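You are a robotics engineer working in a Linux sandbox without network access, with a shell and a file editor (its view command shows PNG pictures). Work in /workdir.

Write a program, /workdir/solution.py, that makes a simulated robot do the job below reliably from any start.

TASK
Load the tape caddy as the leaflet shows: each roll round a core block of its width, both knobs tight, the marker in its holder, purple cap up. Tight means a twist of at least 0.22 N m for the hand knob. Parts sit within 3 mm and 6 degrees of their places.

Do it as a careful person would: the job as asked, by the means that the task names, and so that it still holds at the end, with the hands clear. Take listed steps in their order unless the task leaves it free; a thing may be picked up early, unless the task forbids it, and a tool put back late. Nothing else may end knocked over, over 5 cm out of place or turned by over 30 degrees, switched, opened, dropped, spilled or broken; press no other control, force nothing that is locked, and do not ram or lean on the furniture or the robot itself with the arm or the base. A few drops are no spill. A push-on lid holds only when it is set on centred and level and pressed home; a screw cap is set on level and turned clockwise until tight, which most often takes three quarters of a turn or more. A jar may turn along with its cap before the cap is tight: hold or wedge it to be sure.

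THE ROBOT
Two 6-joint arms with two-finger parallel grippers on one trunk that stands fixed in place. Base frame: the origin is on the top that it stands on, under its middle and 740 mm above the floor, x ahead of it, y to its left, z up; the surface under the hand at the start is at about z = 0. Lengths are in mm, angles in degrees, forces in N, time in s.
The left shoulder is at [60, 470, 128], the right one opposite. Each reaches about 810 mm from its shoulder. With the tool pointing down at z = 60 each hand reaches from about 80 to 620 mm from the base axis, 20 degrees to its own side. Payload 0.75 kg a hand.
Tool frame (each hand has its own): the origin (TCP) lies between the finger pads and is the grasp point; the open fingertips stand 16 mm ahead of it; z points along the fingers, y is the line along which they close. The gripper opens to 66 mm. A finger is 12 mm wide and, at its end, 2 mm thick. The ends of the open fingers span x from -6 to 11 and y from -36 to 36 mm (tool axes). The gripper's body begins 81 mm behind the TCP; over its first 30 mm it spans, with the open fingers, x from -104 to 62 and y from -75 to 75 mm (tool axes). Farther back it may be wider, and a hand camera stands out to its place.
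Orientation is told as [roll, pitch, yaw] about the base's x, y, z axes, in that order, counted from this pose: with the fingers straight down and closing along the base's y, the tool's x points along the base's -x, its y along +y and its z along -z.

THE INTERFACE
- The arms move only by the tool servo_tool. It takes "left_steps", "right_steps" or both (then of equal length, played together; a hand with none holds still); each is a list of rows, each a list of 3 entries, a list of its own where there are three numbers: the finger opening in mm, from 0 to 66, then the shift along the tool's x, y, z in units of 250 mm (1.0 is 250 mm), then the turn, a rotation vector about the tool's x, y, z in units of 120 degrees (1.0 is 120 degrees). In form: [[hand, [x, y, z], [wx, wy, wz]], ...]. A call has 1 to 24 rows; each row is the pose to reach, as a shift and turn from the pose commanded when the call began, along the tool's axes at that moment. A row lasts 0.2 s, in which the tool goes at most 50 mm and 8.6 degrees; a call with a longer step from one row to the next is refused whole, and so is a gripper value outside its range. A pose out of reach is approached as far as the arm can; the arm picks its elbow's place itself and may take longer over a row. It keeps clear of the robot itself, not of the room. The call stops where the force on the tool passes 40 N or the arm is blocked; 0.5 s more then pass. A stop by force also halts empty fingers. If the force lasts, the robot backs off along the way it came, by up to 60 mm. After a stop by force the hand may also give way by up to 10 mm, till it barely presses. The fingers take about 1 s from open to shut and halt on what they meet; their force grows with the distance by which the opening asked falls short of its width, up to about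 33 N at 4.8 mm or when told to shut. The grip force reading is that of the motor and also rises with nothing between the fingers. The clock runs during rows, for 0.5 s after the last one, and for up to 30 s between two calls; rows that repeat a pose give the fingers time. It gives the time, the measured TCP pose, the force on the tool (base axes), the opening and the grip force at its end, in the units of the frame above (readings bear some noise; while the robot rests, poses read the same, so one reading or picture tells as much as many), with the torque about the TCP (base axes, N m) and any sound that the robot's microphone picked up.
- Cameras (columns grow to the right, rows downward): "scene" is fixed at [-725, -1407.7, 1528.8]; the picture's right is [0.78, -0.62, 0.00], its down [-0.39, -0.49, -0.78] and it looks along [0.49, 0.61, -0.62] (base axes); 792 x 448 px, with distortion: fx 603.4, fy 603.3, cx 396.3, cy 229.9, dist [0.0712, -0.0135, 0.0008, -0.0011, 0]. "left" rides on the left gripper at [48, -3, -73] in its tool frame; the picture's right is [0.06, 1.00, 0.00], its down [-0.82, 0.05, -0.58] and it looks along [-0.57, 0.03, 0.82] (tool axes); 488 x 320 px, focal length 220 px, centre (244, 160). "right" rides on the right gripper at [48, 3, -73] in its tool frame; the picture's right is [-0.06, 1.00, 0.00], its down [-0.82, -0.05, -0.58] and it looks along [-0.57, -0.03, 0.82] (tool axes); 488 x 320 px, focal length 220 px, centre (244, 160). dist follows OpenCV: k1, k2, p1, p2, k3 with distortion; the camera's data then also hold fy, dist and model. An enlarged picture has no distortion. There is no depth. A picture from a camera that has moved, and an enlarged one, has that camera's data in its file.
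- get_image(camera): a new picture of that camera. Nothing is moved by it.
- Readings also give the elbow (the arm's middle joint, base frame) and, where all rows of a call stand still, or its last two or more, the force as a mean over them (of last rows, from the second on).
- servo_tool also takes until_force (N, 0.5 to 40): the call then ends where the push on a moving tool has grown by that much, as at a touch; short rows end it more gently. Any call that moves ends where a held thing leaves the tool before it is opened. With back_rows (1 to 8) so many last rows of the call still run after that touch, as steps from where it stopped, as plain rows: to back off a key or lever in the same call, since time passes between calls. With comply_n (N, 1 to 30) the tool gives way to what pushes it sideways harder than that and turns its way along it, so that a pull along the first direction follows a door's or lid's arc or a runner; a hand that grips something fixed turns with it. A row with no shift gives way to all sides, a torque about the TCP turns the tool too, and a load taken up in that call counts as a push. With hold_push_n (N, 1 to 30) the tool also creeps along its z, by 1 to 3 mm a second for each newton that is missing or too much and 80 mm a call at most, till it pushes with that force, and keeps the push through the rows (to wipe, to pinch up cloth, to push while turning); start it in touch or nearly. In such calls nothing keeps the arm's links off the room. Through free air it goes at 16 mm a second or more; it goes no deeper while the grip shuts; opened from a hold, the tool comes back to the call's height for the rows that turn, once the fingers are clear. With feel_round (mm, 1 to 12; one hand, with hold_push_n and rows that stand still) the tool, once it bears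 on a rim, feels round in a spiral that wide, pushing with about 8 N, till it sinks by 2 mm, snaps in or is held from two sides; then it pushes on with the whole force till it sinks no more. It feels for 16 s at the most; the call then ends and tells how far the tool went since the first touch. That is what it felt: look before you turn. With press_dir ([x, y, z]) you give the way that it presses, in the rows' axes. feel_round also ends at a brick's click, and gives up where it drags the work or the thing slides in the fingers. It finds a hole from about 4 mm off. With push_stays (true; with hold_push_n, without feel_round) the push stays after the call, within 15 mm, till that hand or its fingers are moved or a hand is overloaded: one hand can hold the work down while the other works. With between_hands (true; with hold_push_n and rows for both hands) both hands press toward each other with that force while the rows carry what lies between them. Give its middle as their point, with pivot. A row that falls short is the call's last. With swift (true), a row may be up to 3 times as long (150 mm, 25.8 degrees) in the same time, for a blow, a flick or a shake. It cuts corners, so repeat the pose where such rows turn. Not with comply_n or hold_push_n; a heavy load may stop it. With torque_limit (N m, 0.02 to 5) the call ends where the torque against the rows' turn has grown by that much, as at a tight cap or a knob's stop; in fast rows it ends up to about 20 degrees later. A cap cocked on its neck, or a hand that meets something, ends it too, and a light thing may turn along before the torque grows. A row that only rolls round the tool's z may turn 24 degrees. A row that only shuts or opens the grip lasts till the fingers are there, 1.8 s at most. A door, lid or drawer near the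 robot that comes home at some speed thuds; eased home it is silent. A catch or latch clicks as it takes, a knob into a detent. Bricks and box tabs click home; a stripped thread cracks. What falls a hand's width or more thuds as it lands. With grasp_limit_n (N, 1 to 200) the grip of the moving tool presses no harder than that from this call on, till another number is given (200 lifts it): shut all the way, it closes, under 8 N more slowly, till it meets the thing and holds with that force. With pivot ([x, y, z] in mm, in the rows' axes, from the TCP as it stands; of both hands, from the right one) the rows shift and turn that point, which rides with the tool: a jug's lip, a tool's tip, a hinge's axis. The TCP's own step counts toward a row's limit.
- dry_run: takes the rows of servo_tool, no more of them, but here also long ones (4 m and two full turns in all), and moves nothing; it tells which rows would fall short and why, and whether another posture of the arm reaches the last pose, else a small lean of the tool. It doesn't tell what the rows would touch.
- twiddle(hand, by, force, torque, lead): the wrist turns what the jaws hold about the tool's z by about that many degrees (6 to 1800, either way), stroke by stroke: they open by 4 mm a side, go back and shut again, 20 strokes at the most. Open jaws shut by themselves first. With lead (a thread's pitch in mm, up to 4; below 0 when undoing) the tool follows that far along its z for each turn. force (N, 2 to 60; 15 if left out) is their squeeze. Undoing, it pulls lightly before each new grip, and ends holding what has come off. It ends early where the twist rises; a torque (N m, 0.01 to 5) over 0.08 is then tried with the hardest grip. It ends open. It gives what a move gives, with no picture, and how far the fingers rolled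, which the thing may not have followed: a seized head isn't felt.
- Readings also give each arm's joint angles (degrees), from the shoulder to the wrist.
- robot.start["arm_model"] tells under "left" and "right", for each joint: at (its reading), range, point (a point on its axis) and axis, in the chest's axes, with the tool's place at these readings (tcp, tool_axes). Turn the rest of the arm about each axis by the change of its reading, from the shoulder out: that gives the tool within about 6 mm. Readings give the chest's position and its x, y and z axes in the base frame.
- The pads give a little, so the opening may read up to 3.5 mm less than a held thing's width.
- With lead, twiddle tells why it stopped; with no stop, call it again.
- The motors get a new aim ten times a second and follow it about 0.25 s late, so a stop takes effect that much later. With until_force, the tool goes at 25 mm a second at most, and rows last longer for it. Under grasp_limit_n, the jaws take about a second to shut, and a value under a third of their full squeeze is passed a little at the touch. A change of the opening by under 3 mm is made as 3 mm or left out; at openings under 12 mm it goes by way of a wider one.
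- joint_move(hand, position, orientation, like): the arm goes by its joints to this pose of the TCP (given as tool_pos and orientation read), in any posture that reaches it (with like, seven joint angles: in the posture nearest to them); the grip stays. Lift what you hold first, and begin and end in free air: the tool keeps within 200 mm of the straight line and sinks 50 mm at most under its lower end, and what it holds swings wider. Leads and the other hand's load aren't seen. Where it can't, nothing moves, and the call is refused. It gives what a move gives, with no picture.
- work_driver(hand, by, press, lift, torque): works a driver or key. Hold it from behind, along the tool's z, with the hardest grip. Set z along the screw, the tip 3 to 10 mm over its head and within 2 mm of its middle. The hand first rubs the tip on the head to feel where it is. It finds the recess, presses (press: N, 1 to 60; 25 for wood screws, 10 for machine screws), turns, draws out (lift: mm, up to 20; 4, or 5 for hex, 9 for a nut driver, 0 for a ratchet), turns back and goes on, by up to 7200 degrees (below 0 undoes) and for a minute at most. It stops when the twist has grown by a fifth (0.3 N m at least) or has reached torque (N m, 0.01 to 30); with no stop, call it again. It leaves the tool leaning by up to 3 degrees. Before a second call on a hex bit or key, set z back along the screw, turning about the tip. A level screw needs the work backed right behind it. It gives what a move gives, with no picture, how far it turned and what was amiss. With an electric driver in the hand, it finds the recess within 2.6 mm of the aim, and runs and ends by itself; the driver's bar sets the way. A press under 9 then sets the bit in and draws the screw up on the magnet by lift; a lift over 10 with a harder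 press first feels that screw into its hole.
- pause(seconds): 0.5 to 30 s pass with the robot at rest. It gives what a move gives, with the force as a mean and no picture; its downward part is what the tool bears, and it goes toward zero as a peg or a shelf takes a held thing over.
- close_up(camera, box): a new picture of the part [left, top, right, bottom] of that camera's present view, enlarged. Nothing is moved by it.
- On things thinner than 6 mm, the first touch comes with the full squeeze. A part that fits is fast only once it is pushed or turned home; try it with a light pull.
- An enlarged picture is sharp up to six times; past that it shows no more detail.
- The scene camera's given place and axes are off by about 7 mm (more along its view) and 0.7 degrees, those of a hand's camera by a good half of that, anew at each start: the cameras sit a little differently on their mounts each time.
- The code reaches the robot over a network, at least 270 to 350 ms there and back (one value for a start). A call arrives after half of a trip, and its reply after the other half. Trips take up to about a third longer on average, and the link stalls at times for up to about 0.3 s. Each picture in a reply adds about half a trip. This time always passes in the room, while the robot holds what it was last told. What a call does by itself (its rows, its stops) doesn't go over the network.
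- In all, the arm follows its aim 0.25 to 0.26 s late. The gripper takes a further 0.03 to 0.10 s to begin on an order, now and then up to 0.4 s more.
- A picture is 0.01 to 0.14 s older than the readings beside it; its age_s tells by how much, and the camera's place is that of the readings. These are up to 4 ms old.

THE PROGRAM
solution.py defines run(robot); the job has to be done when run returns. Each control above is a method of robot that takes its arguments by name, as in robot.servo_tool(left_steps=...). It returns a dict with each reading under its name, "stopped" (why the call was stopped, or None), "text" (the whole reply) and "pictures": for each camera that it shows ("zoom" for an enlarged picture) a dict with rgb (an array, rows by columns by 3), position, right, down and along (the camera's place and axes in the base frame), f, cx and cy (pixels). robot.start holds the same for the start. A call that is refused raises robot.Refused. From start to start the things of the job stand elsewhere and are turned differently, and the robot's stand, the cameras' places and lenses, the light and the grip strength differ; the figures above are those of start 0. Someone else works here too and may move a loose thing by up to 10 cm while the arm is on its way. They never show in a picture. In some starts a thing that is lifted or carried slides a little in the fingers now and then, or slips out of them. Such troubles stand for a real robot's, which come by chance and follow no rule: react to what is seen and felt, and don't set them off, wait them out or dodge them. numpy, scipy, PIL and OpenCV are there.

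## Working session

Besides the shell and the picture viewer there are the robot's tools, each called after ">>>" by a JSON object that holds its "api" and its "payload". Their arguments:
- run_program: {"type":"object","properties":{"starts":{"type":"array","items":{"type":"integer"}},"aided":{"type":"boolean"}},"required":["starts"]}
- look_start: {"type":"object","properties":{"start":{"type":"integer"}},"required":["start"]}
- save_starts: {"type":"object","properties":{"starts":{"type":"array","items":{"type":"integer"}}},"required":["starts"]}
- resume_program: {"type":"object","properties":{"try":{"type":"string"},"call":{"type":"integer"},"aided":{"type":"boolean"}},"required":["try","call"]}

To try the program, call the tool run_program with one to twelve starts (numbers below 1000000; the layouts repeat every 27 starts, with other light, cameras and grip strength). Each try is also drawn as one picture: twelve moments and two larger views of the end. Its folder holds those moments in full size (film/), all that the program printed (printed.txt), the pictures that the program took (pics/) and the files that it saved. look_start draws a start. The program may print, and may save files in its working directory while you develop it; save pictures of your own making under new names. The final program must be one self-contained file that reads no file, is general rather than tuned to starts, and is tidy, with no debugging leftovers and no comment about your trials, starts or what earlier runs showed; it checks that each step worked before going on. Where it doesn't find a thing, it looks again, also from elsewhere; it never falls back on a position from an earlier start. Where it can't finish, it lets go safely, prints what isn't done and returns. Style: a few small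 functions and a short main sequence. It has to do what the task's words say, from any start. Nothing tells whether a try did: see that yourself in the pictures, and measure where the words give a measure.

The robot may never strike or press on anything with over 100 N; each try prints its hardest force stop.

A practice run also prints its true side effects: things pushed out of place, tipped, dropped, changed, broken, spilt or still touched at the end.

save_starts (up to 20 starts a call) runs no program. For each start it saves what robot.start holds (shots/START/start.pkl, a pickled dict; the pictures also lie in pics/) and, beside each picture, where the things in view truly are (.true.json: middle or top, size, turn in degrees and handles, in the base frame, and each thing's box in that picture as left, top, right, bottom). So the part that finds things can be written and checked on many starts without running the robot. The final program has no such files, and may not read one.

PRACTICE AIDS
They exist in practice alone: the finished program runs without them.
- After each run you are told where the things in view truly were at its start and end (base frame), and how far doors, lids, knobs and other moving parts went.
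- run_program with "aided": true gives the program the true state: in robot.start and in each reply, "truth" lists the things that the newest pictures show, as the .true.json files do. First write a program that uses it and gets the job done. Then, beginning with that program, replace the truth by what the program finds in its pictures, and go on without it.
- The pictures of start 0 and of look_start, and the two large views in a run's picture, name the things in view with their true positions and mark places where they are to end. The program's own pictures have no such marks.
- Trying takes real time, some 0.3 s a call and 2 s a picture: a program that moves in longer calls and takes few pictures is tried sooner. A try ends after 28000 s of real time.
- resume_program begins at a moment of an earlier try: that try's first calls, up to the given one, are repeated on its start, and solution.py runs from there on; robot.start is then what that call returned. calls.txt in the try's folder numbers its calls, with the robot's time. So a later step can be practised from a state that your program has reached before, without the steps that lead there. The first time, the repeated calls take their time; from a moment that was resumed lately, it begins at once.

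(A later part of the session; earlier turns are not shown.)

View /workdir/tmp/m.png

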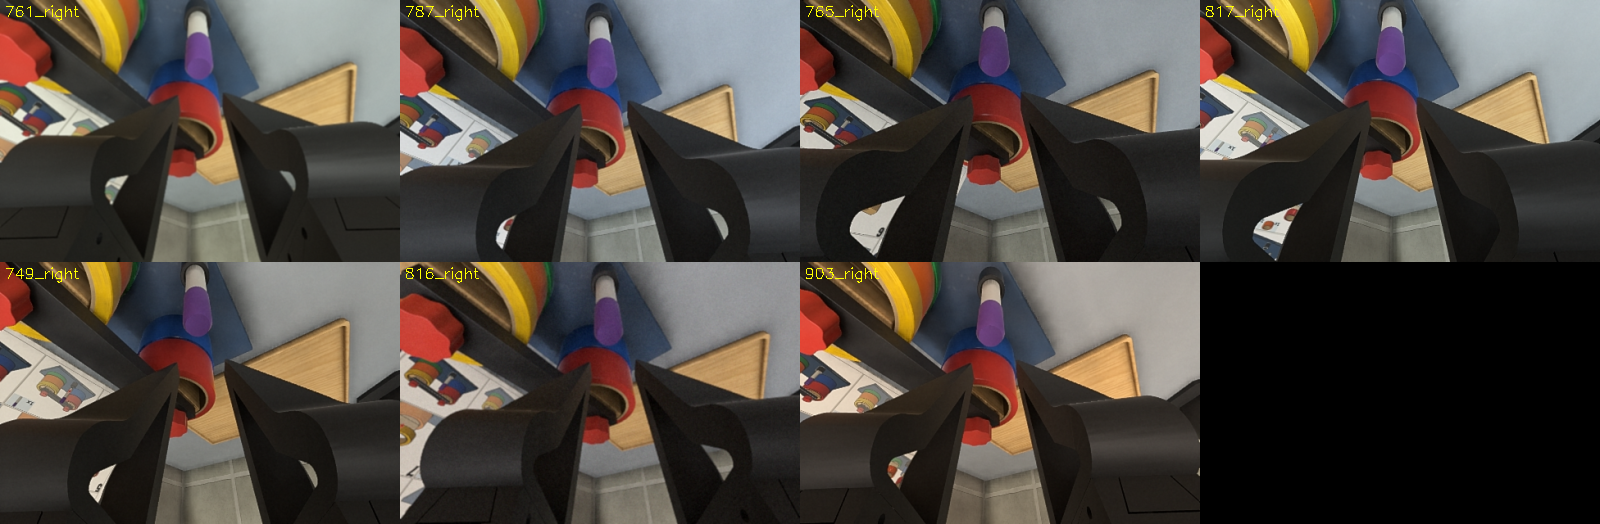

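```bash
cd /workdir && md5sum solution.py bak/final_v11.py && wc solution.py && ls && ls tries 2>/dev/null | tail -5
```

```text
2f5f93f69392ad5e6b8c53b407f40999  solution.py
2f5f93f69392ad5e6b8c53b407f40999  bak/final_v11.py
 1437  8917 69033 solution.py
bak
dev
pics
runs
shots
solution.py
src
start0
tmp
```

>>> {"api": "run_program", "payload": {"starts": [284,270,271,272,273,274,275]}}

```text
start 284: the program ran to its end; ended at 1482 s after 790 calls; force stops 0; side effects: none; picture: runs/052_start284/film.png
truly, at the start (base frame, mm): caddy base middle [395.0, -5.0, 72.0], turned -89.0 degrees; thick core block middle [373.0, -329.0, 31.0], turned -133.0 degrees; blue court tape middle [263.0, 240.0, 31.0], turned -90.0 degrees; thin core block middle [446.0, -235.0, 19.0], turned -90.0 degrees; green court tape middle [320.0, 360.0, 19.0], turned -90.0 degrees; thick core block middle [310.0, -235.0, 31.0], turned -90.0 degrees; red court tape middle [453.0, 360.0, 31.0], turned -90.0 degrees; thick core block middle [514.0, -235.0, 31.0], turned -90.0 degrees; orange court tape middle [493.0, 240.0, 31.0], turned -90.0 degrees; thin core block middle [378.0, -235.0, 19.0], turned -90.0 degrees; yellow court tape middle [378.0, 240.0, 19.0], turned -90.0 degrees; carrying yoke middle [176.0, -306.0, 7.0], turned -92.0 degrees; chalk marker middle [508.0, -380.0, 65.0], turned -90.0 degrees; hand knob middle [235.0, -299.0, 17.0], turned 96.0 degrees; hand knob middle [258.0, -462.0, 11.0], turned -92.0 degrees; parts tray middle [378.0, -300.0, 13.0], turned -90.0 degrees
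truly, at the end (base frame, mm): caddy base middle [395.0, -5.0, 72.0], turned -88.0 degrees; thick core block middle [411.0, 70.0, 93.0], turned -91.0 degrees; blue court tape middle [411.0, 69.0, 43.0], turned -159.0 degrees; green court tape middle [416.0, -78.0, 31.0], turned -130.0 degrees; thick core block middle [411.0, 70.0, 43.0], turned -88.0 degrees; red court tape middle [412.0, 70.0, 93.0], turned -151.0 degrees; orange court tape middle [415.0, -78.0, 68.0], turned -126.0 degrees; thin core block middle [415.0, -79.0, 106.0], turned -88.0 degrees; yellow court tape middle [416.0, -78.0, 106.0], turned -117.0 degrees; carrying yoke middle [413.0, -4.0, 128.0], turned 92.0 degrees; chalk marker middle [337.0, -7.0, 77.0], turned -45.0 degrees; hand knob middle [411.0, 71.0, 145.0], turned -2.0 degrees; hand knob middle [415.0, -79.0, 145.0], turned 94.0 degrees; parts tray middle [378.0, 300.0, 8.0], turned -90.0 degrees; parts tray middle [378.0, -300.0, 13.0], turned -90.0 degrees
Trying again: the right arm was stopped: stopped in row 4 (right hand): the held thing left the tool; the commanded pose is now the measured one
The caddy is loaded.

start 270: the program ran to its end; ended at 1404 s after 756 calls; force stops 0; side effects: none; picture: runs/052_start270/film.png
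truly, at the start (base frame, mm): caddy base middle [378.0, 0.0, 72.0], turned -90.0 degrees; thick core block middle [382.0, -479.0, 25.0], turned 97.0 degrees; blue court tape middle [263.0, 240.0, 31.0], turned -90.0 degrees; thin core block middle [446.0, -235.0, 19.0], turned -90.0 degrees; green court tape middle [320.0, 360.0, 19.0], turned -90.0 degrees; thick core block middle [310.0, -235.0, 31.0], turned -90.0 degrees; red court tape middle [453.0, 360.0, 31.0], turned -90.0 degrees; thick core block middle [514.0, -235.0, 31.0], turned -90.0 degrees; orange court tape middle [493.0, 240.0, 31.0], turned -90.0 degrees; thin core block middle [378.0, -235.0, 19.0], turned -90.0 degrees; yellow court tape middle [378.0, 240.0, 19.0], turned -90.0 degrees; carrying yoke middle [366.0, -318.0, 13.0], turned -4.0 degrees; chalk marker middle [508.0, -380.0, 65.0], turned -90.0 degrees; hand knob middle [155.0, -257.0, 11.0], turned 79.0 degrees; hand knob middle [152.0, -330.0, 11.0], turned 163.0 degrees; parts tray middle [378.0, -300.0, 13.0], turned -90.0 degrees
truly, at the end (base frame, mm): caddy base middle [378.0, 0.0, 72.0], turned -90.0 degrees; thick core block middle [396.0, 75.0, 93.0], turned -91.0 degrees; blue court tape middle [396.0, 75.0, 43.0], turned -151.0 degrees; green court tape middle [396.0, -74.0, 31.0], turned -134.0 degrees; thick core block middle [396.0, 75.0, 43.0], turned -90.0 degrees; red court tape middle [396.0, 75.0, 93.0], turned -162.0 degrees; orange court tape middle [398.0, -74.0, 68.0], turned -137.0 degrees; thin core block middle [396.0, -74.0, 106.0], turned -90.0 degrees; yellow court tape middle [398.0, -74.0, 106.0], turned -128.0 degrees; carrying yoke middle [396.0, -1.0, 128.0], turned 90.0 degrees; chalk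 marker middle [320.0, 0.0, 77.0], turned -42.0 degrees; hand knob middle [396.0, -75.0, 145.0], turned -126.0 degrees; hand knob middle [396.0, 75.0, 145.0], turned 44.0 degrees; parts tray middle [378.0, 300.0, 8.0], turned -90.0 degrees; parts tray middle [378.0, -300.0, 13.0], turned -90.0 degrees
Trying again: the thick core block did not go down
The caddy is loaded.

start 271: the program ran to its end; ended at 1398 s after 738 calls; force stops 0; side effects: none; picture: runs/052_start271/film.png
truly, at the start (base frame, mm): caddy base middle [387.0, -10.0, 72.0], turned -93.0 degrees; thick core block middle [131.0, -243.0, 25.0], turned 163.0 degrees; blue court tape middle [263.0, 240.0, 31.0], turned -90.0 degrees; thin core block middle [446.0, -235.0, 19.0], turned -90.0 degrees; green court tape middle [320.0, 360.0, 19.0], turned -90.0 degrees; thick core block middle [310.0, -235.0, 31.0], turned -90.0 degrees; red court tape middle [453.0, 360.0, 31.0], turned -90.0 degrees; thick core block middle [514.0, -235.0, 31.0], turned -90.0 degrees; orange court tape middle [493.0, 240.0, 31.0], turned -90.0 degrees; thin core block middle [378.0, -235.0, 19.0], turned -90.0 degrees; yellow court tape middle [378.0, 240.0, 19.0], turned -90.0 degrees; carrying yoke middle [348.0, -318.0, 13.0], turned 0.0 degrees; chalk marker middle [508.0, -380.0, 65.0], turned -90.0 degrees; hand knob middle [361.0, -381.0, 17.0], turned -173.0 degrees; hand knob middle [392.0, -476.0, 11.0], turned 19.0 degrees; parts tray middle [378.0, -300.0, 13.0], turned -90.0 degrees
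truly, at the end (base frame, mm): caddy base middle [383.0, -8.0, 72.0], turned -91.0 degrees; blue court tape middle [403.0, 65.0, 43.0], turned -163.0 degrees; green court tape middle [400.0, -82.0, 31.0], turned -130.0 degrees; thick core block middle [402.0, 66.0, 93.0], turned -91.0 degrees; red court tape middle [402.0, 66.0, 93.0], turned -165.0 degrees; thick core block middle [400.0, -84.0, 68.0], turned -91.0 degrees; orange court tape middle [400.0, -84.0, 68.0], turned -136.0 degrees; thin core block middle [400.0, -83.0, 106.0], turned -90.0 degrees; yellow court tape middle [399.0, -83.0, 106.0], turned -115.0 degrees; carrying yoke middle [400.0, -9.0, 128.0], turned 89.0 degrees; chalk marker middle [325.0, -8.0, 77.0], turned -45.0 degrees; hand knob middle [402.0, 66.0, 145.0], turned 73.0 degrees; hand knob middle [400.0, -84.0, 145.0], turned -127.0 degrees; parts tray middle [378.0, 300.0, 8.0], turned -90.0 degrees; parts tray middle [380.0, -295.0, 13.0], turned -91.0 degrees
Trying again: the blue tape did not go down
The caddy is loaded.

start 272: the program ran to its end; ended at 1447 s after 785 calls; force stops 0; side effects: none; picture: runs/052_start272/film.png
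truly, at the start (base frame, mm): caddy base middle [390.0, -11.0, 72.0], turned -90.0 degrees; thick core block middle [141.0, -246.0, 25.0], turned 66.0 degrees; blue court tape middle [256.0, 245.0, 31.0], turned -93.0 degrees; thin core block middle [446.0, -235.0, 19.0], turned -90.0 degrees; green court tape middle [319.0, 361.0, 19.0], turned -93.0 degrees; thick core block middle [310.0, -235.0, 31.0], turned -90.0 degrees; red court tape middle [452.0, 354.0, 31.0], turned -93.0 degrees; thick core block middle [514.0, -235.0, 31.0], turned -90.0 degrees; orange court tape middle [486.0, 232.0, 31.0], turned -93.0 degrees; thin core block middle [378.0, -235.0, 19.0], turned -90.0 degrees; yellow court tape middle [371.0, 239.0, 19.0], turned -93.0 degrees; carrying yoke middle [311.0, -327.0, 13.0], turned 177.0 degrees; chalk marker middle [508.0, -380.0, 65.0], turned -90.0 degrees; hand knob middle [213.0, -446.0, 11.0], turned -47.0 degrees; hand knob middle [155.0, -375.0, 11.0], turned -100.0 degrees; parts tray middle [378.0, -300.0, 13.0], turned -90.0 degrees
truly, at the end (base frame, mm): caddy base middle [388.0, -10.0, 72.0], turned -90.0 degrees; thick core block middle [406.0, 64.0, 43.0], turned 89.0 degrees; blue court tape middle [406.0, 64.0, 43.0], turned -154.0 degrees; green court tape middle [407.0, -84.0, 31.0], turned -138.0 degrees; thick core block middle [406.0, 65.0, 93.0], turned -90.0 degrees; red court tape middle [406.0, 64.0, 93.0], turned -160.0 degrees; thick core block middle [407.0, -85.0, 68.0], turned -90.0 degrees; orange court tape middle [407.0, -85.0, 68.0], turned -136.0 degrees; thin core block middle [407.0, -84.0, 106.0], turned -89.0 degrees; yellow court tape middle [407.0, -84.0, 106.0], turned -120.0 degrees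; carrying yoke middle [405.0, -10.0, 128.0], turned -90.0 degrees; chalk marker middle [330.0, -11.0, 77.0], turned -44.0 degrees; hand knob middle [407.0, -85.0, 145.0], turned 100.0 degrees; hand knob middle [406.0, 65.0, 145.0], turned 133.0 degrees; parts tray middle [378.0, -300.0, 13.0], turned -90.0 degrees; parts tray middle [374.0, 298.0, 8.0], turned -93.0 degrees
The caddy is loaded.

start 273: the program ran to its end; ended at 1390 s after 732 calls; force stops 0; side effects: none; picture: runs/052_start273/film.png
truly, at the start (base frame, mm): caddy base middle [396.0, 3.0, 72.0], turned -85.0 degrees; thick core block middle [161.0, -252.0, 25.0], turned -96.0 degrees; blue court tape middle [253.0, 237.0, 31.0], turned -91.0 degrees; thin core block middle [446.0, -235.0, 19.0], turned -90.0 degrees; green court tape middle [312.0, 356.0, 19.0], turned -91.0 degrees; thick core block middle [310.0, -235.0, 31.0], turned -90.0 degrees; red court tape middle [445.0, 353.0, 31.0], turned -91.0 degrees; thick core block middle [514.0, -235.0, 31.0], turned -90.0 degrees; orange court tape middle [483.0, 233.0, 31.0], turned -91.0 degrees; thin core block middle [378.0, -235.0, 19.0], turned -90.0 degrees; yellow court tape middle [368.0, 235.0, 19.0], turned -91.0 degrees; carrying yoke middle [326.0, -326.0, 13.0], turned 8.0 degrees; chalk marker middle [508.0, -380.0, 65.0], turned -90.0 degrees; hand knob middle [388.0, -402.0, 17.0], turned -60.0 degrees; hand knob middle [158.0, -348.0, 11.0], turned 152.0 degrees; parts tray middle [378.0, -300.0, 13.0], turned -90.0 degrees
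truly, at the end (base frame, mm): caddy base middle [390.0, 2.0, 72.0], turned -85.0 degrees; thick core block middle [401.0, 78.0, 43.0], turned -84.0 degrees; blue court tape middle [401.0, 77.0, 43.0], turned -154.0 degrees; green court tape middle [414.0, -70.0, 31.0], turned -129.0 degrees; thick core block middle [401.0, 78.0, 93.0], turned -85.0 degrees; red court tape middle [401.0, 77.0, 93.0], turned -159.0 degrees; thick core block middle [414.0, -70.0, 68.0], turned -85.0 degrees; orange court tape middle [414.0, -69.0, 68.0], turned -129.0 degrees; thin core block middle [414.0, -70.0, 106.0], turned -85.0 degrees; yellow court tape middle [414.0, -70.0, 106.0], turned -100.0 degrees; carrying yoke middle [407.0, 4.0, 128.0], turned 95.0 degrees; chalk marker middle [332.0, -3.0, 77.0], turned -44.0 degrees; hand knob middle [414.0, -71.0, 145.0], turned 22.0 degrees; hand knob middle [401.0, 79.0, 145.0], turned 48.0 degrees; parts tray middle [378.0, -300.0, 13.0], turned -90.0 degrees; parts tray middle [369.0, 295.0, 8.0], turned -91.0 degrees
The caddy is loaded.

start 274: the program ran to its end; ended at 1331 s after 745 calls; force stops 0; side effects: none; picture: runs/052_start274/film.png
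truly, at the start (base frame, mm): caddy base middle [385.0, 11.0, 72.0], turned -93.0 degrees; thick core block middle [251.0, -246.0, 31.0], turned 88.0 degrees; blue court tape middle [263.0, 240.0, 31.0], turned -90.0 degrees; thin core block middle [446.0, -235.0, 19.0], turned -90.0 degrees; green court tape middle [320.0, 360.0, 19.0], turned -90.0 degrees; thick core block middle [310.0, -235.0, 31.0], turned -90.0 degrees; red court tape middle [453.0, 360.0, 31.0], turned -90.0 degrees; thick core block middle [514.0, -235.0, 31.0], turned -90.0 degrees; orange court tape middle [493.0, 240.0, 31.0], turned -90.0 degrees; thin core block middle [378.0, -235.0, 19.0], turned -90.0 degrees; yellow court tape middle [378.0, 240.0, 19.0], turned -90.0 degrees; carrying yoke middle [348.0, -318.0, 13.0], turned 0.0 degrees; chalk marker middle [508.0, -380.0, 65.0], turned -90.0 degrees; hand knob middle [258.0, -380.0, 17.0], turned -90.0 degrees; hand knob middle [195.0, -462.0, 11.0], turned -17.0 degrees; parts tray middle [378.0, 300.0, 8.0], turned -90.0 degrees
truly, at the end (base frame, mm): caddy base middle [381.0, 10.0, 72.0], turned -93.0 degrees; blue court tape middle [404.0, 84.0, 43.0], turned -152.0 degrees; green court tape middle [395.0, -65.0, 31.0], turned -138.0 degrees; thick core block middle [404.0, 84.0, 93.0], turned -93.0 degrees; red court tape middle [404.0, 84.0, 93.0], turned -156.0 degrees; thick core block middle [395.0, -65.0, 68.0], turned -93.0 degrees; orange court tape middle [395.0, -65.0, 68.0], turned -134.0 degrees; thin core block middle [395.0, -65.0, 106.0], turned -93.0 degrees; yellow court tape middle [394.0, -64.0, 106.0], turned -129.0 degrees; carrying yoke middle [399.0, 10.0, 128.0], turned 87.0 degrees; chalk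 marker middle [323.0, 14.0, 77.0], turned -42.0 degrees; hand knob middle [395.0, -66.0, 145.0], turned 96.0 degrees; hand knob middle [404.0, 84.0, 145.0], turned -89.0 degrees; parts tray middle [378.0, -300.0, 13.0], turned -90.0 degrees; parts tray middle [378.0, 300.0, 8.0], turned -90.0 degrees
Trying again: the thick core block has slid in the fingers
The caddy is loaded.

start 275: the program ran to its end; ended at 1248 s after 686 calls; force stops 0; side effects: none; picture: runs/052_start275/film.png
truly, at the start (base frame, mm): caddy base middle [395.0, -10.0, 72.0], turned -88.0 degrees; thick core block middle [233.0, -472.0, 25.0], turned 40.0 degrees; blue court tape middle [263.0, 240.0, 31.0], turned -90.0 degrees; thin core block middle [446.0, -235.0, 19.0], turned -90.0 degrees; green court tape middle [320.0, 360.0, 19.0], turned -90.0 degrees; thick core block middle [310.0, -235.0, 31.0], turned -90.0 degrees; red court tape middle [453.0, 360.0, 31.0], turned -90.0 degrees; thick core block middle [514.0, -235.0, 31.0], turned -90.0 degrees; orange court tape middle [493.0, 240.0, 31.0], turned -90.0 degrees; thin core block middle [378.0, -235.0, 19.0], turned -90.0 degrees; yellow court tape middle [378.0, 240.0, 19.0], turned -90.0 degrees; carrying yoke middle [348.0, -318.0, 13.0], turned 0.0 degrees; chalk marker middle [508.0, -380.0, 65.0], turned -90.0 degrees; hand knob middle [231.0, -383.0, 17.0], turned 93.0 degrees; hand knob middle [392.0, -479.0, 11.0], turned 70.0 degrees; parts tray middle [378.0, -300.0, 13.0], turned -90.0 degrees
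truly, at the end (base frame, mm): caddy base middle [390.0, -10.0, 72.0], turned -88.0 degrees; blue court tape middle [405.0, 64.0, 43.0], turned -146.0 degrees; green court tape middle [410.0, -83.0, 31.0], turned -128.0 degrees; thick core block middle [405.0, 65.0, 93.0], turned -88.0 degrees; red court tape middle [406.0, 65.0, 93.0], turned -161.0 degrees; thick core block middle [410.0, -84.0, 68.0], turned -88.0 degrees; orange court tape middle [411.0, -83.0, 68.0], turned -136.0 degrees; thin core block middle [411.0, -84.0, 106.0], turned -88.0 degrees; yellow court tape middle [411.0, -83.0, 106.0], turned -115.0 degrees; carrying yoke middle [408.0, -10.0, 128.0], turned 92.0 degrees; chalk marker middle [331.0, -12.0, 77.0], turned -45.0 degrees; hand knob middle [405.0, 66.0, 145.0], turned -3.0 degrees; hand knob middle [410.0, -84.0, 145.0], turned -86.0 degrees; parts tray middle [378.0, 300.0, 8.0], turned -90.0 degrees; parts tray middle [378.0, -300.0, 13.0], turned -90.0 degrees
The caddy is loaded.
```

View /workdir/runs/052_start284/film.png

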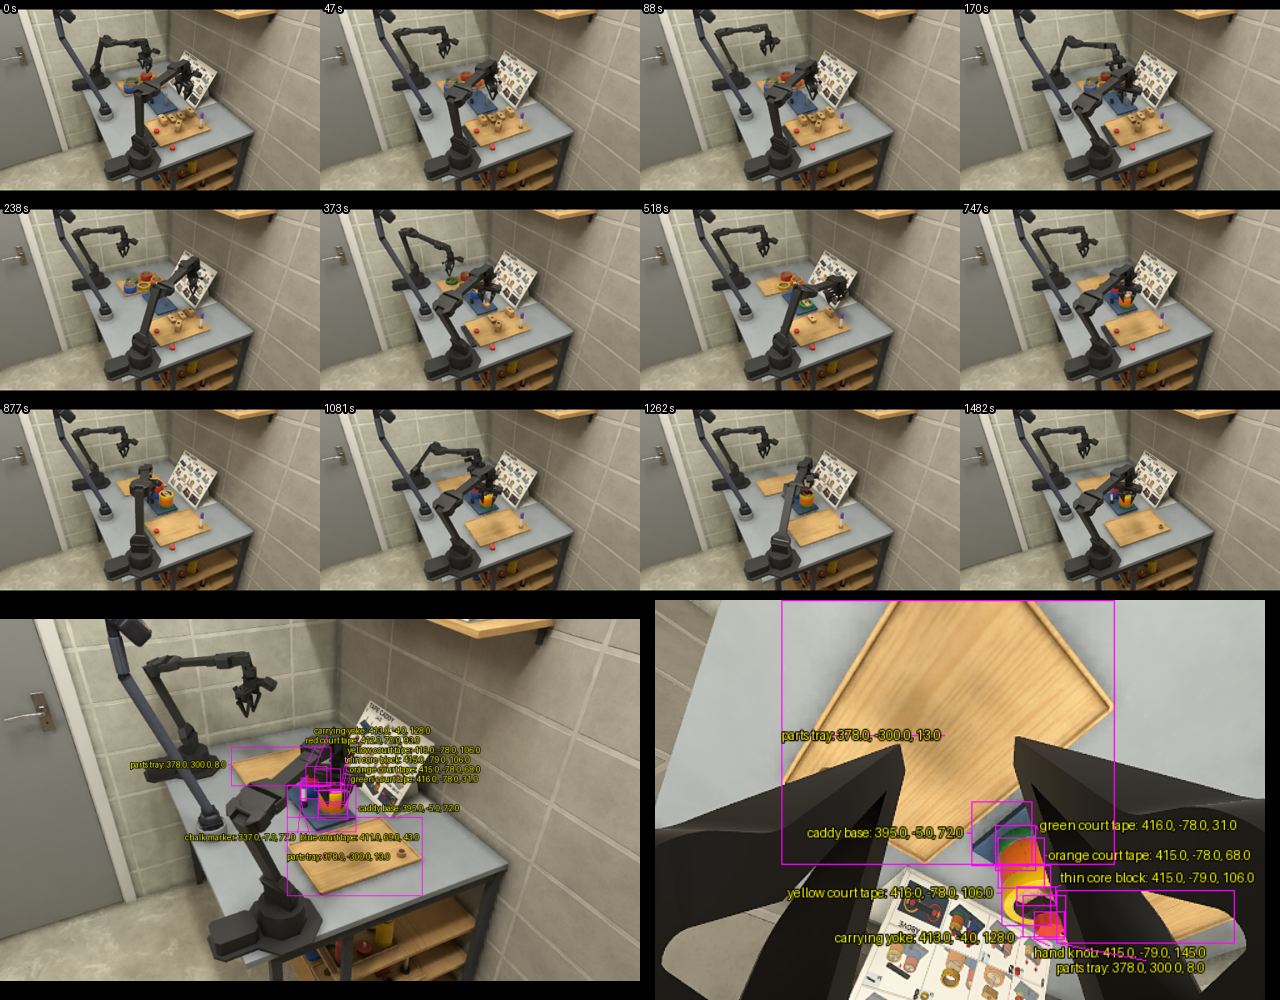

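```bash
cd /workdir && ls runs/052_start284 && cat runs/052_start284/printed.txt && sed -n 1,520p solution.py
```

```text
calls.txt
film
film.png
pics
printed.txt
solution.py
Trying again: the right arm was stopped: stopped in row 4 (right hand): the held thing left the tool; the commanded pose is now the measured one
The caddy is loaded.
"""Load the tape caddy as its leaflet shows.

Every part has a wire model that is matched to the edges in the hand cameras' pictures.
The arms' reading errors are first calibrated on the caddy. Each arm reaches only its own
rod, so a part for the far rod is handed over by way of a free spot on the table.
Lengths are in mm, poses are 4 x 4 matrices, small motions are twists (shift, rotation vector).
"""
from itertools import product

import cv2
import numpy as np
from scipy.spatial import ConvexHull
from scipy.spatial.transform import Rotation

DEG = np.pi / 180


class Trouble(Exception):
    """A step did not work out."""


# ---------------------------------------------------------------- geometry

def pose(x=0.0, y=0.0, z=0.0, yaw=0.0, pitch=0.0, roll=0.0):
    T = np.eye(4)
    T[:3, :3] = Rotation.from_euler("xyz", [roll, pitch, yaw], degrees=True).as_matrix()
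    T[:3, 3] = x, y, z
    return T


DOWN = pose(pitch=180)
inv = np.linalg.inv


def apply(T, points):
    return np.asarray(points, float) @ T[:3, :3].T + T[:3, 3]


def nudged(T, twist):
    """T, shifted and turned about its own origin along the base's axes."""
    out = T.copy()
    out[:3, :3] = Rotation.from_rotvec(twist[3:]).as_matrix() @ T[:3, :3]
    out[:3, 3] += twist[:3]
    return out


def twist_to(T, goal):
    return np.r_[goal[:3, 3] - T[:3, 3], Rotation.from_matrix(goal[:3, :3] @ T[:3, :3].T).as_rotvec()]


def raised(T, height):
    return nudged(T, np.r_[0, 0, height, 0, 0, 0])


def turn_about(point, axis, angle):
    T = nudged(np.eye(4), np.r_[0, 0, 0, axis * angle])
    T[:3, 3] = point - T[:3, :3] @ point
    return T


def yaw_of(T):
    return np.arctan2(T[1, 0], T[0, 0]) / DEG


def tilt_of(T):
    return np.arccos(np.clip(T[2, 2], -1, 1)) / DEG


def wrapped(angle, period=360):
    return (angle + period / 2) % period - period / 2


def spread(sideways, up, tilt, yaw):
    """Standard deviations of a twist, from mm and degrees."""
    return np.array([sideways, sideways, up, tilt * DEG, tilt * DEG, yaw * DEG])


def circle(radius, x=0.0, y=0.0, lobes=0.0):
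    a = np.arange(64) * np.pi / 32
    r = radius + lobes * np.cos(8 * a)
    return np.c_[x + r * np.cos(a), y + r * np.sin(a)]


def rectangle(a, b):
    return np.array([[a, b], [-a, b], [-a, -b], [a, -b]], float)


def flatted_disc(radius, half_width):
    a = np.linspace(-1, 1, 9) * np.arcsin(half_width / radius)
    arc = radius * np.c_[np.cos(a), np.sin(a)]
    return np.vstack([arc, -arc])


def at_height(outline, z):
    return np.c_[outline, np.full(len(outline), z)]


def trace(outline, z, step=3.0):
    """Evenly spaced points along a closed outline, and the steps between them."""
    closed = at_height(np.vstack([outline, outline[:1]]), z)
    run = np.r_[0, np.cumsum(np.linalg.norm(np.diff(closed, axis=0), axis=1))]
    marks = np.linspace(0, run[-1], max(24, int(run[-1] / step)) + 1)
    ends = np.stack([np.interp(marks, run, c) for c in closed.T], 1)
    return (ends[1:] + ends[:-1]) / 2, np.diff(ends, axis=0)


# ---------------------------------------------------------------- the parts

class Shape:
    """Upright prisms (outline, foot, top) and further rims (outline, height); the first prism is the main one."""

    def __init__(self, name, prisms, rims=(), period=0, colour=None):
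        self.name, self.prisms, self.period, self.colour = name, prisms, period, colour
        self.outline, foot, self.top = prisms[0]
        self.either_way_up = foot == 0 and len(prisms) == 1
        self.radius = np.linalg.norm(self.outline, axis=1).max()
        self.rims = [(outline, top) for outline, _, top in prisms] + list(rims)
        self.points, self.steps = (np.vstack(v) for v in zip(*(trace(*rim) for rim in self.rims)))
        self.hulls = [self.planes(*prism) for prism in prisms]
        rim = trace(self.outline, self.top, 6)[0]
        sides = [trace(outline, z, 8)[0] for outline, foot, top in prisms for z in np.arange(foot, top, 20)]
        self.cloud = np.vstack([self.points] + sides + [rim * [k, k, 1] for k in (0.75, 0.5, 0.25)])

    @staticmethod
    def planes(outline, foot, top):
        sides = ConvexHull(outline[::max(1, len(outline) // 32)]).equations
        return np.vstack([np.insert(sides, 2, 0, axis=1), [0, 0, 1, -top], [0, 0, -1, foot]])

    def edges(self, eye, foot_shows):
        """Points on the rims and on the upright contours as seen from eye, with the steps along them."""
        points, steps = [self.points], [self.steps]
        if foot_shows and self.either_way_up:
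            points, steps = points + [[0, 0, self.top] - self.points], steps * 2
        for outline, foot, top in self.prisms:
            side, sight = np.roll(outline, -1, 0) - outline, eye[:2] - outline
            facing = side[:, 1] * sight[:, 0] > side[:, 0] * sight[:, 1]
            heights = np.arange(top - 2, foot + 2, -2.0)
            for corner in outline[facing != np.roll(facing, 1)]:
                points.append(np.c_[np.tile(corner, (len(heights), 1)), heights])
                steps.append(np.tile([0, 0, 2.0], (len(heights), 1)))
        return np.vstack(points), np.vstack(steps)


class Part:
    def __init__(self, shape, where):
        self.shape, self.pose = shape, where


def assembly(base, parts):
    """One shape, in the base's frame, of a part and the parts that stand on it."""
    prisms, rims = [], []
    for part in [base] + parts:
        T, shape = inv(base.pose) @ part.pose, part.shape
        turn, shift, lift = T[:2, :2].T, T[:2, 3], T[2, 3]
        prisms += [(outline @ turn + shift, foot + lift, top + lift) for outline, foot, top in shape.prisms]
        rims += [(outline @ turn + shift, z + lift) for outline, z in shape.rims[len(shape.prisms):]]
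    return Shape(base.shape.name, prisms, rims, base.shape.period)


def block(name, height):
    return Shape(name, [(flatted_disc(36.5, 16.8), 0, height - 0.4)], [(circle(8.3), height)], 180, WOOD)


def roll(name, diameter, height, colour):
    rims = [(circle(40.7), height - 0.2), (circle(37.9), height - 0.2)]
    return Shape(name, [(circle(diameter / 2 - 0.2), 0, height - 0.5)], rims, 0, colour)


def tray():
    shape = Shape("tray", [(rectangle(124, 179), 0, 14)], period=180, colour=WOOD)
    walls = [rectangle(3, 180) + (x, 0) for x in (-122, 122)] + [rectangle(125, 3) + (0, y) for y in (-177, 177)]
    shape.hulls, shape.cloud = [shape.planes(wall, 0, 14.5) for wall in walls], shape.points
    return shape


ROD_X, ROD_Y, HOLDER_X = 18.1, 75.0, -58.0
TRAY_FLOOR, PLATE_TOP, HOLDER_TOP, SHOULDER_TOP, YOKE_TOP, STUD_TOP = 6.0, 18.0, 47.0, 121.0, 135.0, 143.0

WOOD, BRASS = (208, 166, 108), (170, 108, 36)
CADDY = Shape("caddy", [(rectangle(79.5, 139.5), 0, 16.7), (circle(13.7, HOLDER_X), 17, 46.7)]
              + [(circle(radius, ROD_X, y), foot, top) for y in (-ROD_Y, ROD_Y)
                 for radius, foot, top in ((7.9, 17, 118.8), (3.7, 121, 142.1))],
              [(rectangle(79.5, 139.5), 2.5)], 180, (75, 100, 135))
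TRAY = tray()
THICK, THIN = block("thick core block", 50), block("thin core block", 25)
BLUE, GREEN = roll("blue tape", 102, 50, (64, 98, 168)), roll("green tape", 104, 25, (54, 130, 68))
RED, ORANGE = roll("red tape", 98, 50, (175, 62, 50)), roll("orange tape", 100, 50, (215, 110, 36))
YELLOW = roll("yellow tape", 102, 25, (212, 170, 36))
YOKE = Shape("yoke", [(rectangle(96.8, 15.9), 0, 13.6)],
             [(circle(4.6, x), 14) for x in (-ROD_Y, ROD_Y)], 180, (75, 75, 75))
STAR, HUB_HEIGHT = circle(16.1, lobes=1.05), 4.8
KNOB = Shape("hand knob", [(STAR, HUB_HEIGHT, 21)], [(STAR, HUB_HEIGHT)], 45, (205, 85, 77))
MARKER = Shape("marker", [(circle(7.8), 114.5, 118), (circle(9.75), 80, 114.5), (circle(9.1), 0, 80)],
               [(circle(9.1), 0)], 0, (120, 74, 156))
ROLLS = (BLUE, GREEN, RED, ORANGE, YELLOW)


# ---------------------------------------------------------------- pictures

FINGER = ((16, 6, 3), (-10, 13, 11), (-45, 25, 22), (-75, 25, 24))  # z, half width, thickness
PAD_X = 2.5


def finger_hulls(gap, margin):
    """The two fingers as bounding planes in the tool frame."""
    hulls = []
    for side in (-1, 1):
        corners = [(PAD_X + x, side * (gap / 2 + y), z)
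                   for z, half, thick in FINGER for x in (-half, half) for y in (0, thick)]
        hulls.append(ConvexHull(corners).equations - [0, 0, 0, margin])
    return hulls


def behind(points, eye, hull):
    """Which points does a convex body hide from eye?"""
    outside = hull[:, :3] @ points.T + hull[:, 3:]
    rate = hull[:, :3] @ eye[:, None] + hull[:, 3:] - outside
    crossing = -outside / np.where(np.abs(rate) < 1e-9, 1e-9, rate)
    return np.where(rate < 0, crossing, 0).max(0) < np.where(rate >= 0, crossing, 1).min(0)


class View:
    """One picture of a hand camera, with the arm's readings at that moment."""

    def __init__(self, arm, picture):
        self.arm, self.joints, self.read_tool, self.gap = arm, arm.joints(), arm.read_tool(), arm.gap()
        self.image = cv2.GaussianBlur(picture["rgb"].astype(np.float32), (0, 0), 0.7)
        self.focal, self.centre = picture["f"], np.array([picture["cx"], picture["cy"]]) - 0.5
        u, _, vt = np.linalg.svd(np.array([picture[k] for k in ("right", "down", "along")]).T)
        camera = pose(*picture["position"])
        camera[:3, :3] = u @ vt
        self.mount = inv(self.read_tool) @ camera
        self.blind = np.zeros(self.image.shape[:2], np.uint8)
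        self.lifted = arm.held and arm.held.shape
        self.update()

    def update(self):
        self.tool = self.arm.bend(self.joints) @ self.read_tool
        self.camera = self.tool @ nudged(self.mount, self.arm.errors[MOUNT])
        self.fingers = finger_hulls(self.gap, self.arm.doubt)

    def project(self, points):
        local = apply(inv(self.camera), points)
        depth = np.maximum(local[..., 2], 1e-3)
        return self.centre + self.focal * local[..., :2] / depth[..., None], depth

    def sample(self, pixels):
        return cv2.remap(self.image, pixels.astype(np.float32), None, cv2.INTER_LINEAR, borderMode=cv2.BORDER_REPLICATE)

    def shows(self, points, parts=()):
        """Which points lie in the picture, hidden neither by a finger nor by one of the parts?"""
        pixels, depth = self.project(points)
        seen = (depth > 15) & (pixels > 3).all(1) & (pixels < np.array(self.image.shape[1::-1]) - 4).all(1)
        seen[seen] = self.blind[tuple(pixels[seen, ::-1].round().astype(int).T)] == 0
        hulls = [hull @ inv(self.tool) for hull in self.fingers]
        hulls += [hull @ inv(part.pose) + [0, 0, 0, 0.7] for part in parts for hull in part.shape.hulls]
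        for hull in hulls:
            if seen.any():
                seen[seen] = ~behind(points[seen], self.camera[:3, 3], hull)
        return seen

    def edges(self, part, others):
        """The points on the part's edges that the picture shows, with the steps along them."""
        foot_shows = part.shape is self.lifted or tilt_of(part.pose) > 12
        points, steps = part.shape.edges(apply(inv(part.pose), self.camera[:3, 3]), foot_shows)
        points = apply(part.pose, points)
        seen = self.shows(points, [part] + [other for other in others if other is not part])
        return points[seen], steps[seen] @ part.pose[:3, :3].T

    def overlook(self, parts):
        """From now on, ignore the edges that these parts account for."""
        for pixel in np.vstack([self.project(self.edges(part, parts)[0])[0] for part in parts]):
            cv2.circle(self.blind, pixel.round().astype(int).tolist(), 3, 1, -1)


def nearest_edges(view, pixels, normals, reach):
    """The offset (pixels) and clearness (0 to 1) of the likeliest edge across each model point."""
    offsets = np.arange(-np.ceil(reach) - 1.5, np.ceil(reach) + 1.6, 0.5)
    line = pixels[:, None] + offsets[:, None] * normals[:, None]
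    along = np.c_[-normals[:, 1], normals[:, 0]][:, None]
    left, middle, right = (view.sample(line + k * along) for k in (-1.5, 0, 1.5))
    colour = (left + middle + right) / 3
    slope = np.linalg.norm(colour[:, 2:] - colour[:, :-2], axis=2)
    askew = np.linalg.norm(left - right, axis=2)[:, 1:-1] / 3
    contrast = ((slope - askew) / (colour.mean(2)[:, 1:-1] + 40))[:, 1:-1]
    peak = (slope[:, 1:-1] >= slope[:, 2:]) & (slope[:, 1:-1] > slope[:, :-2])
    merit = peak * np.sqrt(np.clip(contrast, 0, 0.2)) * np.exp(-(offsets[2:-2] / reach) ** 2)
    row, best = np.arange(len(pixels)), merit.argmax(1)
    a, b, c = (slope[row, best + k] for k in range(3))
    offset = offsets[best + 2] + np.clip(0.25 * (a - c) / np.minimum(a - 2 * b + c, -1e-6), -0.5, 0.5)
    return offset, np.clip((contrast[row, best] - 0.012) / 0.04, 0, 1) * peak[row, best]


def edge_evidence(view, part, others, reach):
    """Normal equations for a twist of the part, the length of its edges in view and how much of that matches."""
    points, steps = view.edges(part, others)
    if len(points) < 8:
        return np.zeros((6, 6)), np.zeros(6), 0.0, 0.0
    pixels, depth = view.project(points)
    tangents = view.project(points + steps)[0] - pixels
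    length = np.linalg.norm(tangents, axis=1) + 1e-9
    normals = np.c_[tangents[:, 1], -tangents[:, 0]] / length[:, None]
    scale = view.focal / depth
    reach = np.clip(reach * np.median(scale), 2, 30)
    offset, clearness = nearest_edges(view, pixels, normals, reach)
    pull = np.c_[normals, -(normals * (pixels - view.centre)).sum(1) / view.focal] * scale[:, None]
    pull = pull @ view.camera[:3, :3].T
    rows = np.c_[pull, np.cross(points - part.pose[:3, 3], pull)]
    noise = np.hypot(0.5, 0.25 * scale)
    share = np.minimum(length / 6, 1)
    weight = share * clearness / noise ** 2 / (1 + (offset / np.maximum(noise, reach / 3)) ** 2)
    matched = share @ (np.sqrt(clearness) * (np.abs(offset) < 2 * noise))
    return rows.T @ (weight[:, None] * rows), rows.T @ (weight * offset), share.sum(), matched


def softened(view, part, H, g):
    """The normal equations, allowing for what calibration leaves of the camera's error."""
    lever = np.eye(6)
    lever[:3, 3:] = np.cross(np.eye(3), part.pose[:3, 3] - view.camera[:3, 3]).T
    slack = inv(np.eye(6) + H @ lever @ np.diag(spread(0.3, 0.3, 0.08, 0.08) ** 2) @ lever.T)
    return slack @ H, slack @ g


def fit(part, views, others, prior, reaches=(6, 4, 2.5, 1.5, 1, 1), axes=np.eye(3), handicap=0):
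    """Move the part onto its edges in the views, by about prior along axes; gives the share that then matches."""
    start, slack = part.pose, np.kron(np.eye(2), axes) / prior
    stiffness = slack @ slack.T
    if not part.shape.period:
        stiffness[3:, 3:] += 1e8 * np.outer(start[:3, 2], start[:3, 2])
    for reach in reaches:
        H, g, seen, matched = stiffness, stiffness @ twist_to(part.pose, start), 0.0, 0.0
        for view in views:
            h, pull, length, good = edge_evidence(view, part, others, reach)
            h, pull = softened(view, part, h, pull)
            H, g, seen, matched = H + h, g + pull, seen + length, matched + good
        part.pose = nudged(part.pose, np.linalg.solve(H, g))
    return (matched - handicap) / (seen + 3)


# ---------------------------------------------------------------- finding things

def likeness(colours, reference):
    """1 for the reference's tint, falling to 0 for other tints, whatever the brightness."""
    tint = [np.asarray(c) / (np.max(c, axis=-1, keepdims=True) + 1) for c in (colours, reference)]
    return np.exp(-((tint[0] - tint[1]) ** 2).sum(-1) / 0.25 ** 2)


def face_points(shape):
    """Points on the top face of a shape."""
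    rim = trace(shape.outline, shape.top)[0]
    rim = rim[::max(1, len(rim) // 24)]
    return rim * [0.9, 0.9, 1] if shape in ROLLS else rim * [0.7, 0.7, 1]


def plan_maps(views, grid, colour, cell, others=()):
    """Over a grid of points: edge strength in eight directions, and likeness to a colour."""
    maps, count = np.zeros((9,) + grid.shape[:2], np.float32), np.full(grid.shape[:2], 0.5, np.float32)
    for view in views:
        near = np.abs(grid[..., :2] - view.camera[:2, 3]).max(2) < 1.3 * view.camera[2, 3] + 30
        if min(near.any(0).sum(), near.any(1).sum()) < 4:
            continue
        box = tuple(slice(index.min(), index.max() + 1) for index in np.nonzero(near))
        coarse = grid[box][::2, ::2]
        seen = view.shows(coarse.reshape(-1, 3), others).reshape(coarse.shape[:2])
        seen = cv2.resize(seen.astype(np.uint8), grid[box].shape[1::-1], interpolation=cv2.INTER_NEAREST) > 0
        plan = cv2.GaussianBlur(view.sample(view.project(grid[box])[0]), (0, 0), 0.8)
        dx, dy = (slope[seen].T for slope in np.gradient(plan, axis=(0, 1)))
        slopes = np.array([((dx * np.cos(a) + dy * np.sin(a)) ** 2).sum(0) for a in np.arange(8) * np.pi / 8])
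        slopes /= np.maximum(slopes.max(0), (0.02 * cell * (plan[seen].mean(1) + 40)) ** 2)
        strengths = slopes - np.roll(slopes, 4, axis=0)
        maps[:, box[0], box[1]][:, seen] += np.vstack([strengths, likeness(plan[seen], colour)])
        count[box] += seen
    return maps / count


def direction_of(steps):
    """The plan map for edges that run along these steps."""
    return np.round(np.arctan2(steps[:, 0], -steps[:, 1]) / np.pi * 8).astype(int) % 8


def candidates(views, shape, area, level, count):
    """The likeliest poses of a shape within area (x and y from, to), where level(points) is the surface's height."""
    cell, radius = 4.0 if shape.radius > 100 else 2.0, shape.radius
    pad = int(radius / cell) + 2
    axes = [np.arange(low - pad * cell, high + pad * cell, cell) for low, high in (area[:2], area[2:])]
    grid = np.stack(np.meshgrid(*axes, [0.0], indexing="ij"), -1)[:, :, 0]
    grid[..., 2] = level(grid) + shape.top
    maps, grid = plan_maps(views, grid, shape.colour, cell), grid[pad:-pad, pad:-pad]
    on_top, face = np.flatnonzero(np.abs(shape.points[:, 2] - shape.top) < 1.5), face_points(shape)
    on_top, size = on_top[::max(1, len(on_top) // 70)], grid.shape[:2]
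    best, best_yaw = np.full(size, -9.0), np.zeros(size)
    for yaw in np.arange(0, shape.period or 1, 1.5 * cell / radius / DEG) - shape.period / 2:
        T, score = pose(yaw=yaw), np.zeros(size, np.float32)
        directions = direction_of(apply(T, shape.steps[on_top]))
        for layers, points, weight in ((directions, shape.points[on_top], 1.0), ([8] * len(face), face, 0.6)):
            for layer, (i, j) in zip(layers, np.round(apply(T, points)[:, :2] / cell).astype(int) + pad):
                score += maps[layer, i:i + size[0], j:j + size[1]] * np.float32(weight / len(points))
        best_yaw[score > best] = yaw
        best = np.maximum(best, score)
    found = []
    for _ in range(count):
        at = np.unravel_index(best.argmax(), size)
        found.append(pose(*grid[at][:2], grid[at][2] - shape.top, best_yaw[at]))
        best[np.linalg.norm(grid[..., :2] - grid[at][:2], axis=2) < 20] = -9
    return found


def attitudes(shape):
    """The ways in which a shape may be turned, a few mm apart at its rim."""
    step = max(8.0, 7 / np.hypot(shape.radius, shape.top / 2) / DEG)
    count = int(4 * np.pi / (step * DEG) ** 2)
    return [pose(yaw=137.5 * k, pitch=np.arccos(1 - 2 * k / count) / DEG) @ pose(yaw=spin)
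            for k in range(count // 2 + 5 if shape.either_way_up else count)
            for spin in np.arange(0, shape.period or 1, step)]


def template(shape, T):
    """What shows of a shape at T from above: points, and for each the plan map that tells of it."""
    eye = apply(inv(T), [0, 0, 400])
    points, steps = shape.edges(eye, True)
    steps = steps @ T[:3, :3].T
    seen = np.abs(steps[:, 2]) < np.linalg.norm(steps[:, :2], axis=1)
    for hull in shape.hulls:
        seen &= ~behind(points, eye, hull + [0, 0, 0, 0.7])
    seen = np.flatnonzero(seen)[np.linspace(0, seen.sum() - 1, 45).astype(int)]
    face = face_points(shape)[::3]
    return apply(T, np.vstack([points[seen], face])), np.r_[direction_of(steps[seen]), [8] * len(face)]


def tumbled_candidates(views, shape, area, others, count):
    """The likeliest poses of a shape that may lie anyhow within area, on the table or on top of other things."""
    cell, storeys = np.array([4.0, 4.0, 8.0]), 18
    pad = int(np.hypot(shape.radius, shape.top / 2) / cell[0]) + 2
    axes = [np.arange(low - pad * cell[0], high + pad * cell[0], cell[0]) for low, high in (area[:2], area[2:])]
    grid = np.stack(np.meshgrid(*axes, np.arange(storeys + pad + 1) * cell[2], indexing="ij"), -1)
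    maps = np.stack([plan_maps(views, grid[:, :, k], shape.colour, cell[0], others) for k in range(grid.shape[2])], 1)
    grid, turns = np.moveaxis(grid[pad:-pad, pad:-pad, :storeys], 2, 0), []
    best, best_turn = np.full(grid.shape[:3], -99, np.float32), np.zeros(grid.shape[:3], int)
    for T in attitudes(shape):
        T = T @ pose(z=-shape.top / 2)
        T = raised(T, -apply(T, shape.cloud)[:, 2].min())
        points, layers = template(shape, T)
        score = np.zeros_like(best)
        for layer, (i, j, k) in zip(layers, np.maximum(np.round(points / cell).astype(int) + [pad, pad, 0], 0)):
            score += maps[layer, k:k + storeys, i:i + best.shape[1], j:j + best.shape[2]]
        best_turn[score > best] = len(turns)
        best = np.maximum(best, score)
        turns.append(T)
    found = []
    for _ in range(count):
        at = np.unravel_index(best.argmax(), best.shape)
        found.append(pose(*grid[at]) @ turns[best_turn[at]])
        best[np.linalg.norm((grid - grid[at]) / cell, axis=3) < 2.1] = -99
    return found


def colour_at(views, points, others):
    """The median colour at these points, or None where no view shows them."""
    colours = [view.sample(view.project(points)[0][None])[0][view.shows(points, others)] for view in views]
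    return np.median(np.vstack(colours), axis=0) if sum(map(len, colours)) >= 6 else None


def knob_pose(views, T, others):
    """T, or T with the knob turned over: the middle of its top is red, that of its underside brass."""
    def redness(where):
        colour = colour_at(views, apply(where, at_height(circle(6), KNOB.top)), others + [Part(KNOB, where)])
        return 0 if colour is None else likeness(colour, KNOB.colour) - likeness(colour, BRASS)

    return max(T, T @ pose(z=KNOB.top + HUB_HEIGHT, roll=180), key=redness)


def rating(part, views, others, tumbled=False):
    """Fit a part to the views, sliding it level unless tumbled, and tell how well its edges and colour agree."""
    prior, trust = (spread(6, 6, 8, 8), 0.93) if tumbled else (spread(6, 0.3, 0.05, 10), 1)
    match = trust * fit(part, views, others, prior, (7, 4, 2.5, 1.5, 1))
    colour = colour_at(views, apply(part.pose, face_points(part.shape)), others)
    return 0.0 if colour is None else match * likeness(colour, part.shape.colour) ** 0.25


def best_fit(part, views, others, prior, motions, **options):
    """Fit the part from where it is, or from where one of the motions takes it if that matches clearly better."""
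    tries = [Part(part.shape, motion @ part.pose) for motion in [np.eye(4), *motions]]
    matches = [fit(probe, views, others, prior, handicap=4 * (probe is not tries[0]), **options) for probe in tries]
    best = np.argmax([match - 0.005 * tilt_of(inv(part.pose) @ probe.pose) for match, probe in zip(matches, tries)])
    part.pose = tries[best].pose
    return matches[best]


# ---------------------------------------------------------------- the arms

OPEN = 66.0
SPAN, HAND_LENGTH = 606.0, 200.0  # from the shoulder to the wrist at full stretch, and on to the TCP
ELBOW_LIMIT = 515.0               # in y; the wall on the left is not far beyond
JOINTS = [0, 1, 3, 4, 5, 6]       # those of the seven readings that move
FRICTION = np.array([0, -1.5, -0.5, 0, 0.25, 0]) * DEG  # motion lost in each joint between sinking and rising
BEND, MOUNT = slice(0, 8), slice(8, 14)  # the errors of the joints, and those of the camera's mount
ERROR_SPREAD = np.r_[np.full(6, 2 * DEG), 0.5 * DEG, 0.5 * DEG, spread(3, 3, 0.4, 0.4)]


class Link:
    """The robot's controls, with the latest readings kept."""

    def __init__(self, robot):
        self.robot, self.state = robot, robot.start

    def call(self, control, **arguments):
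        try:
            reply = getattr(self.robot, control)(**arguments)
        except self.robot.Refused as refusal:
            raise Trouble(f"{control} was refused: {refusal}") from refusal
        if "left_tool_pos" in reply:
            self.state = reply
        return reply


class Arm:
    """One arm, moved and read in true poses: its calibrated errors are allowed for both ways."""

    def __init__(self, link, name):
        self.link, self.name = link, name
```

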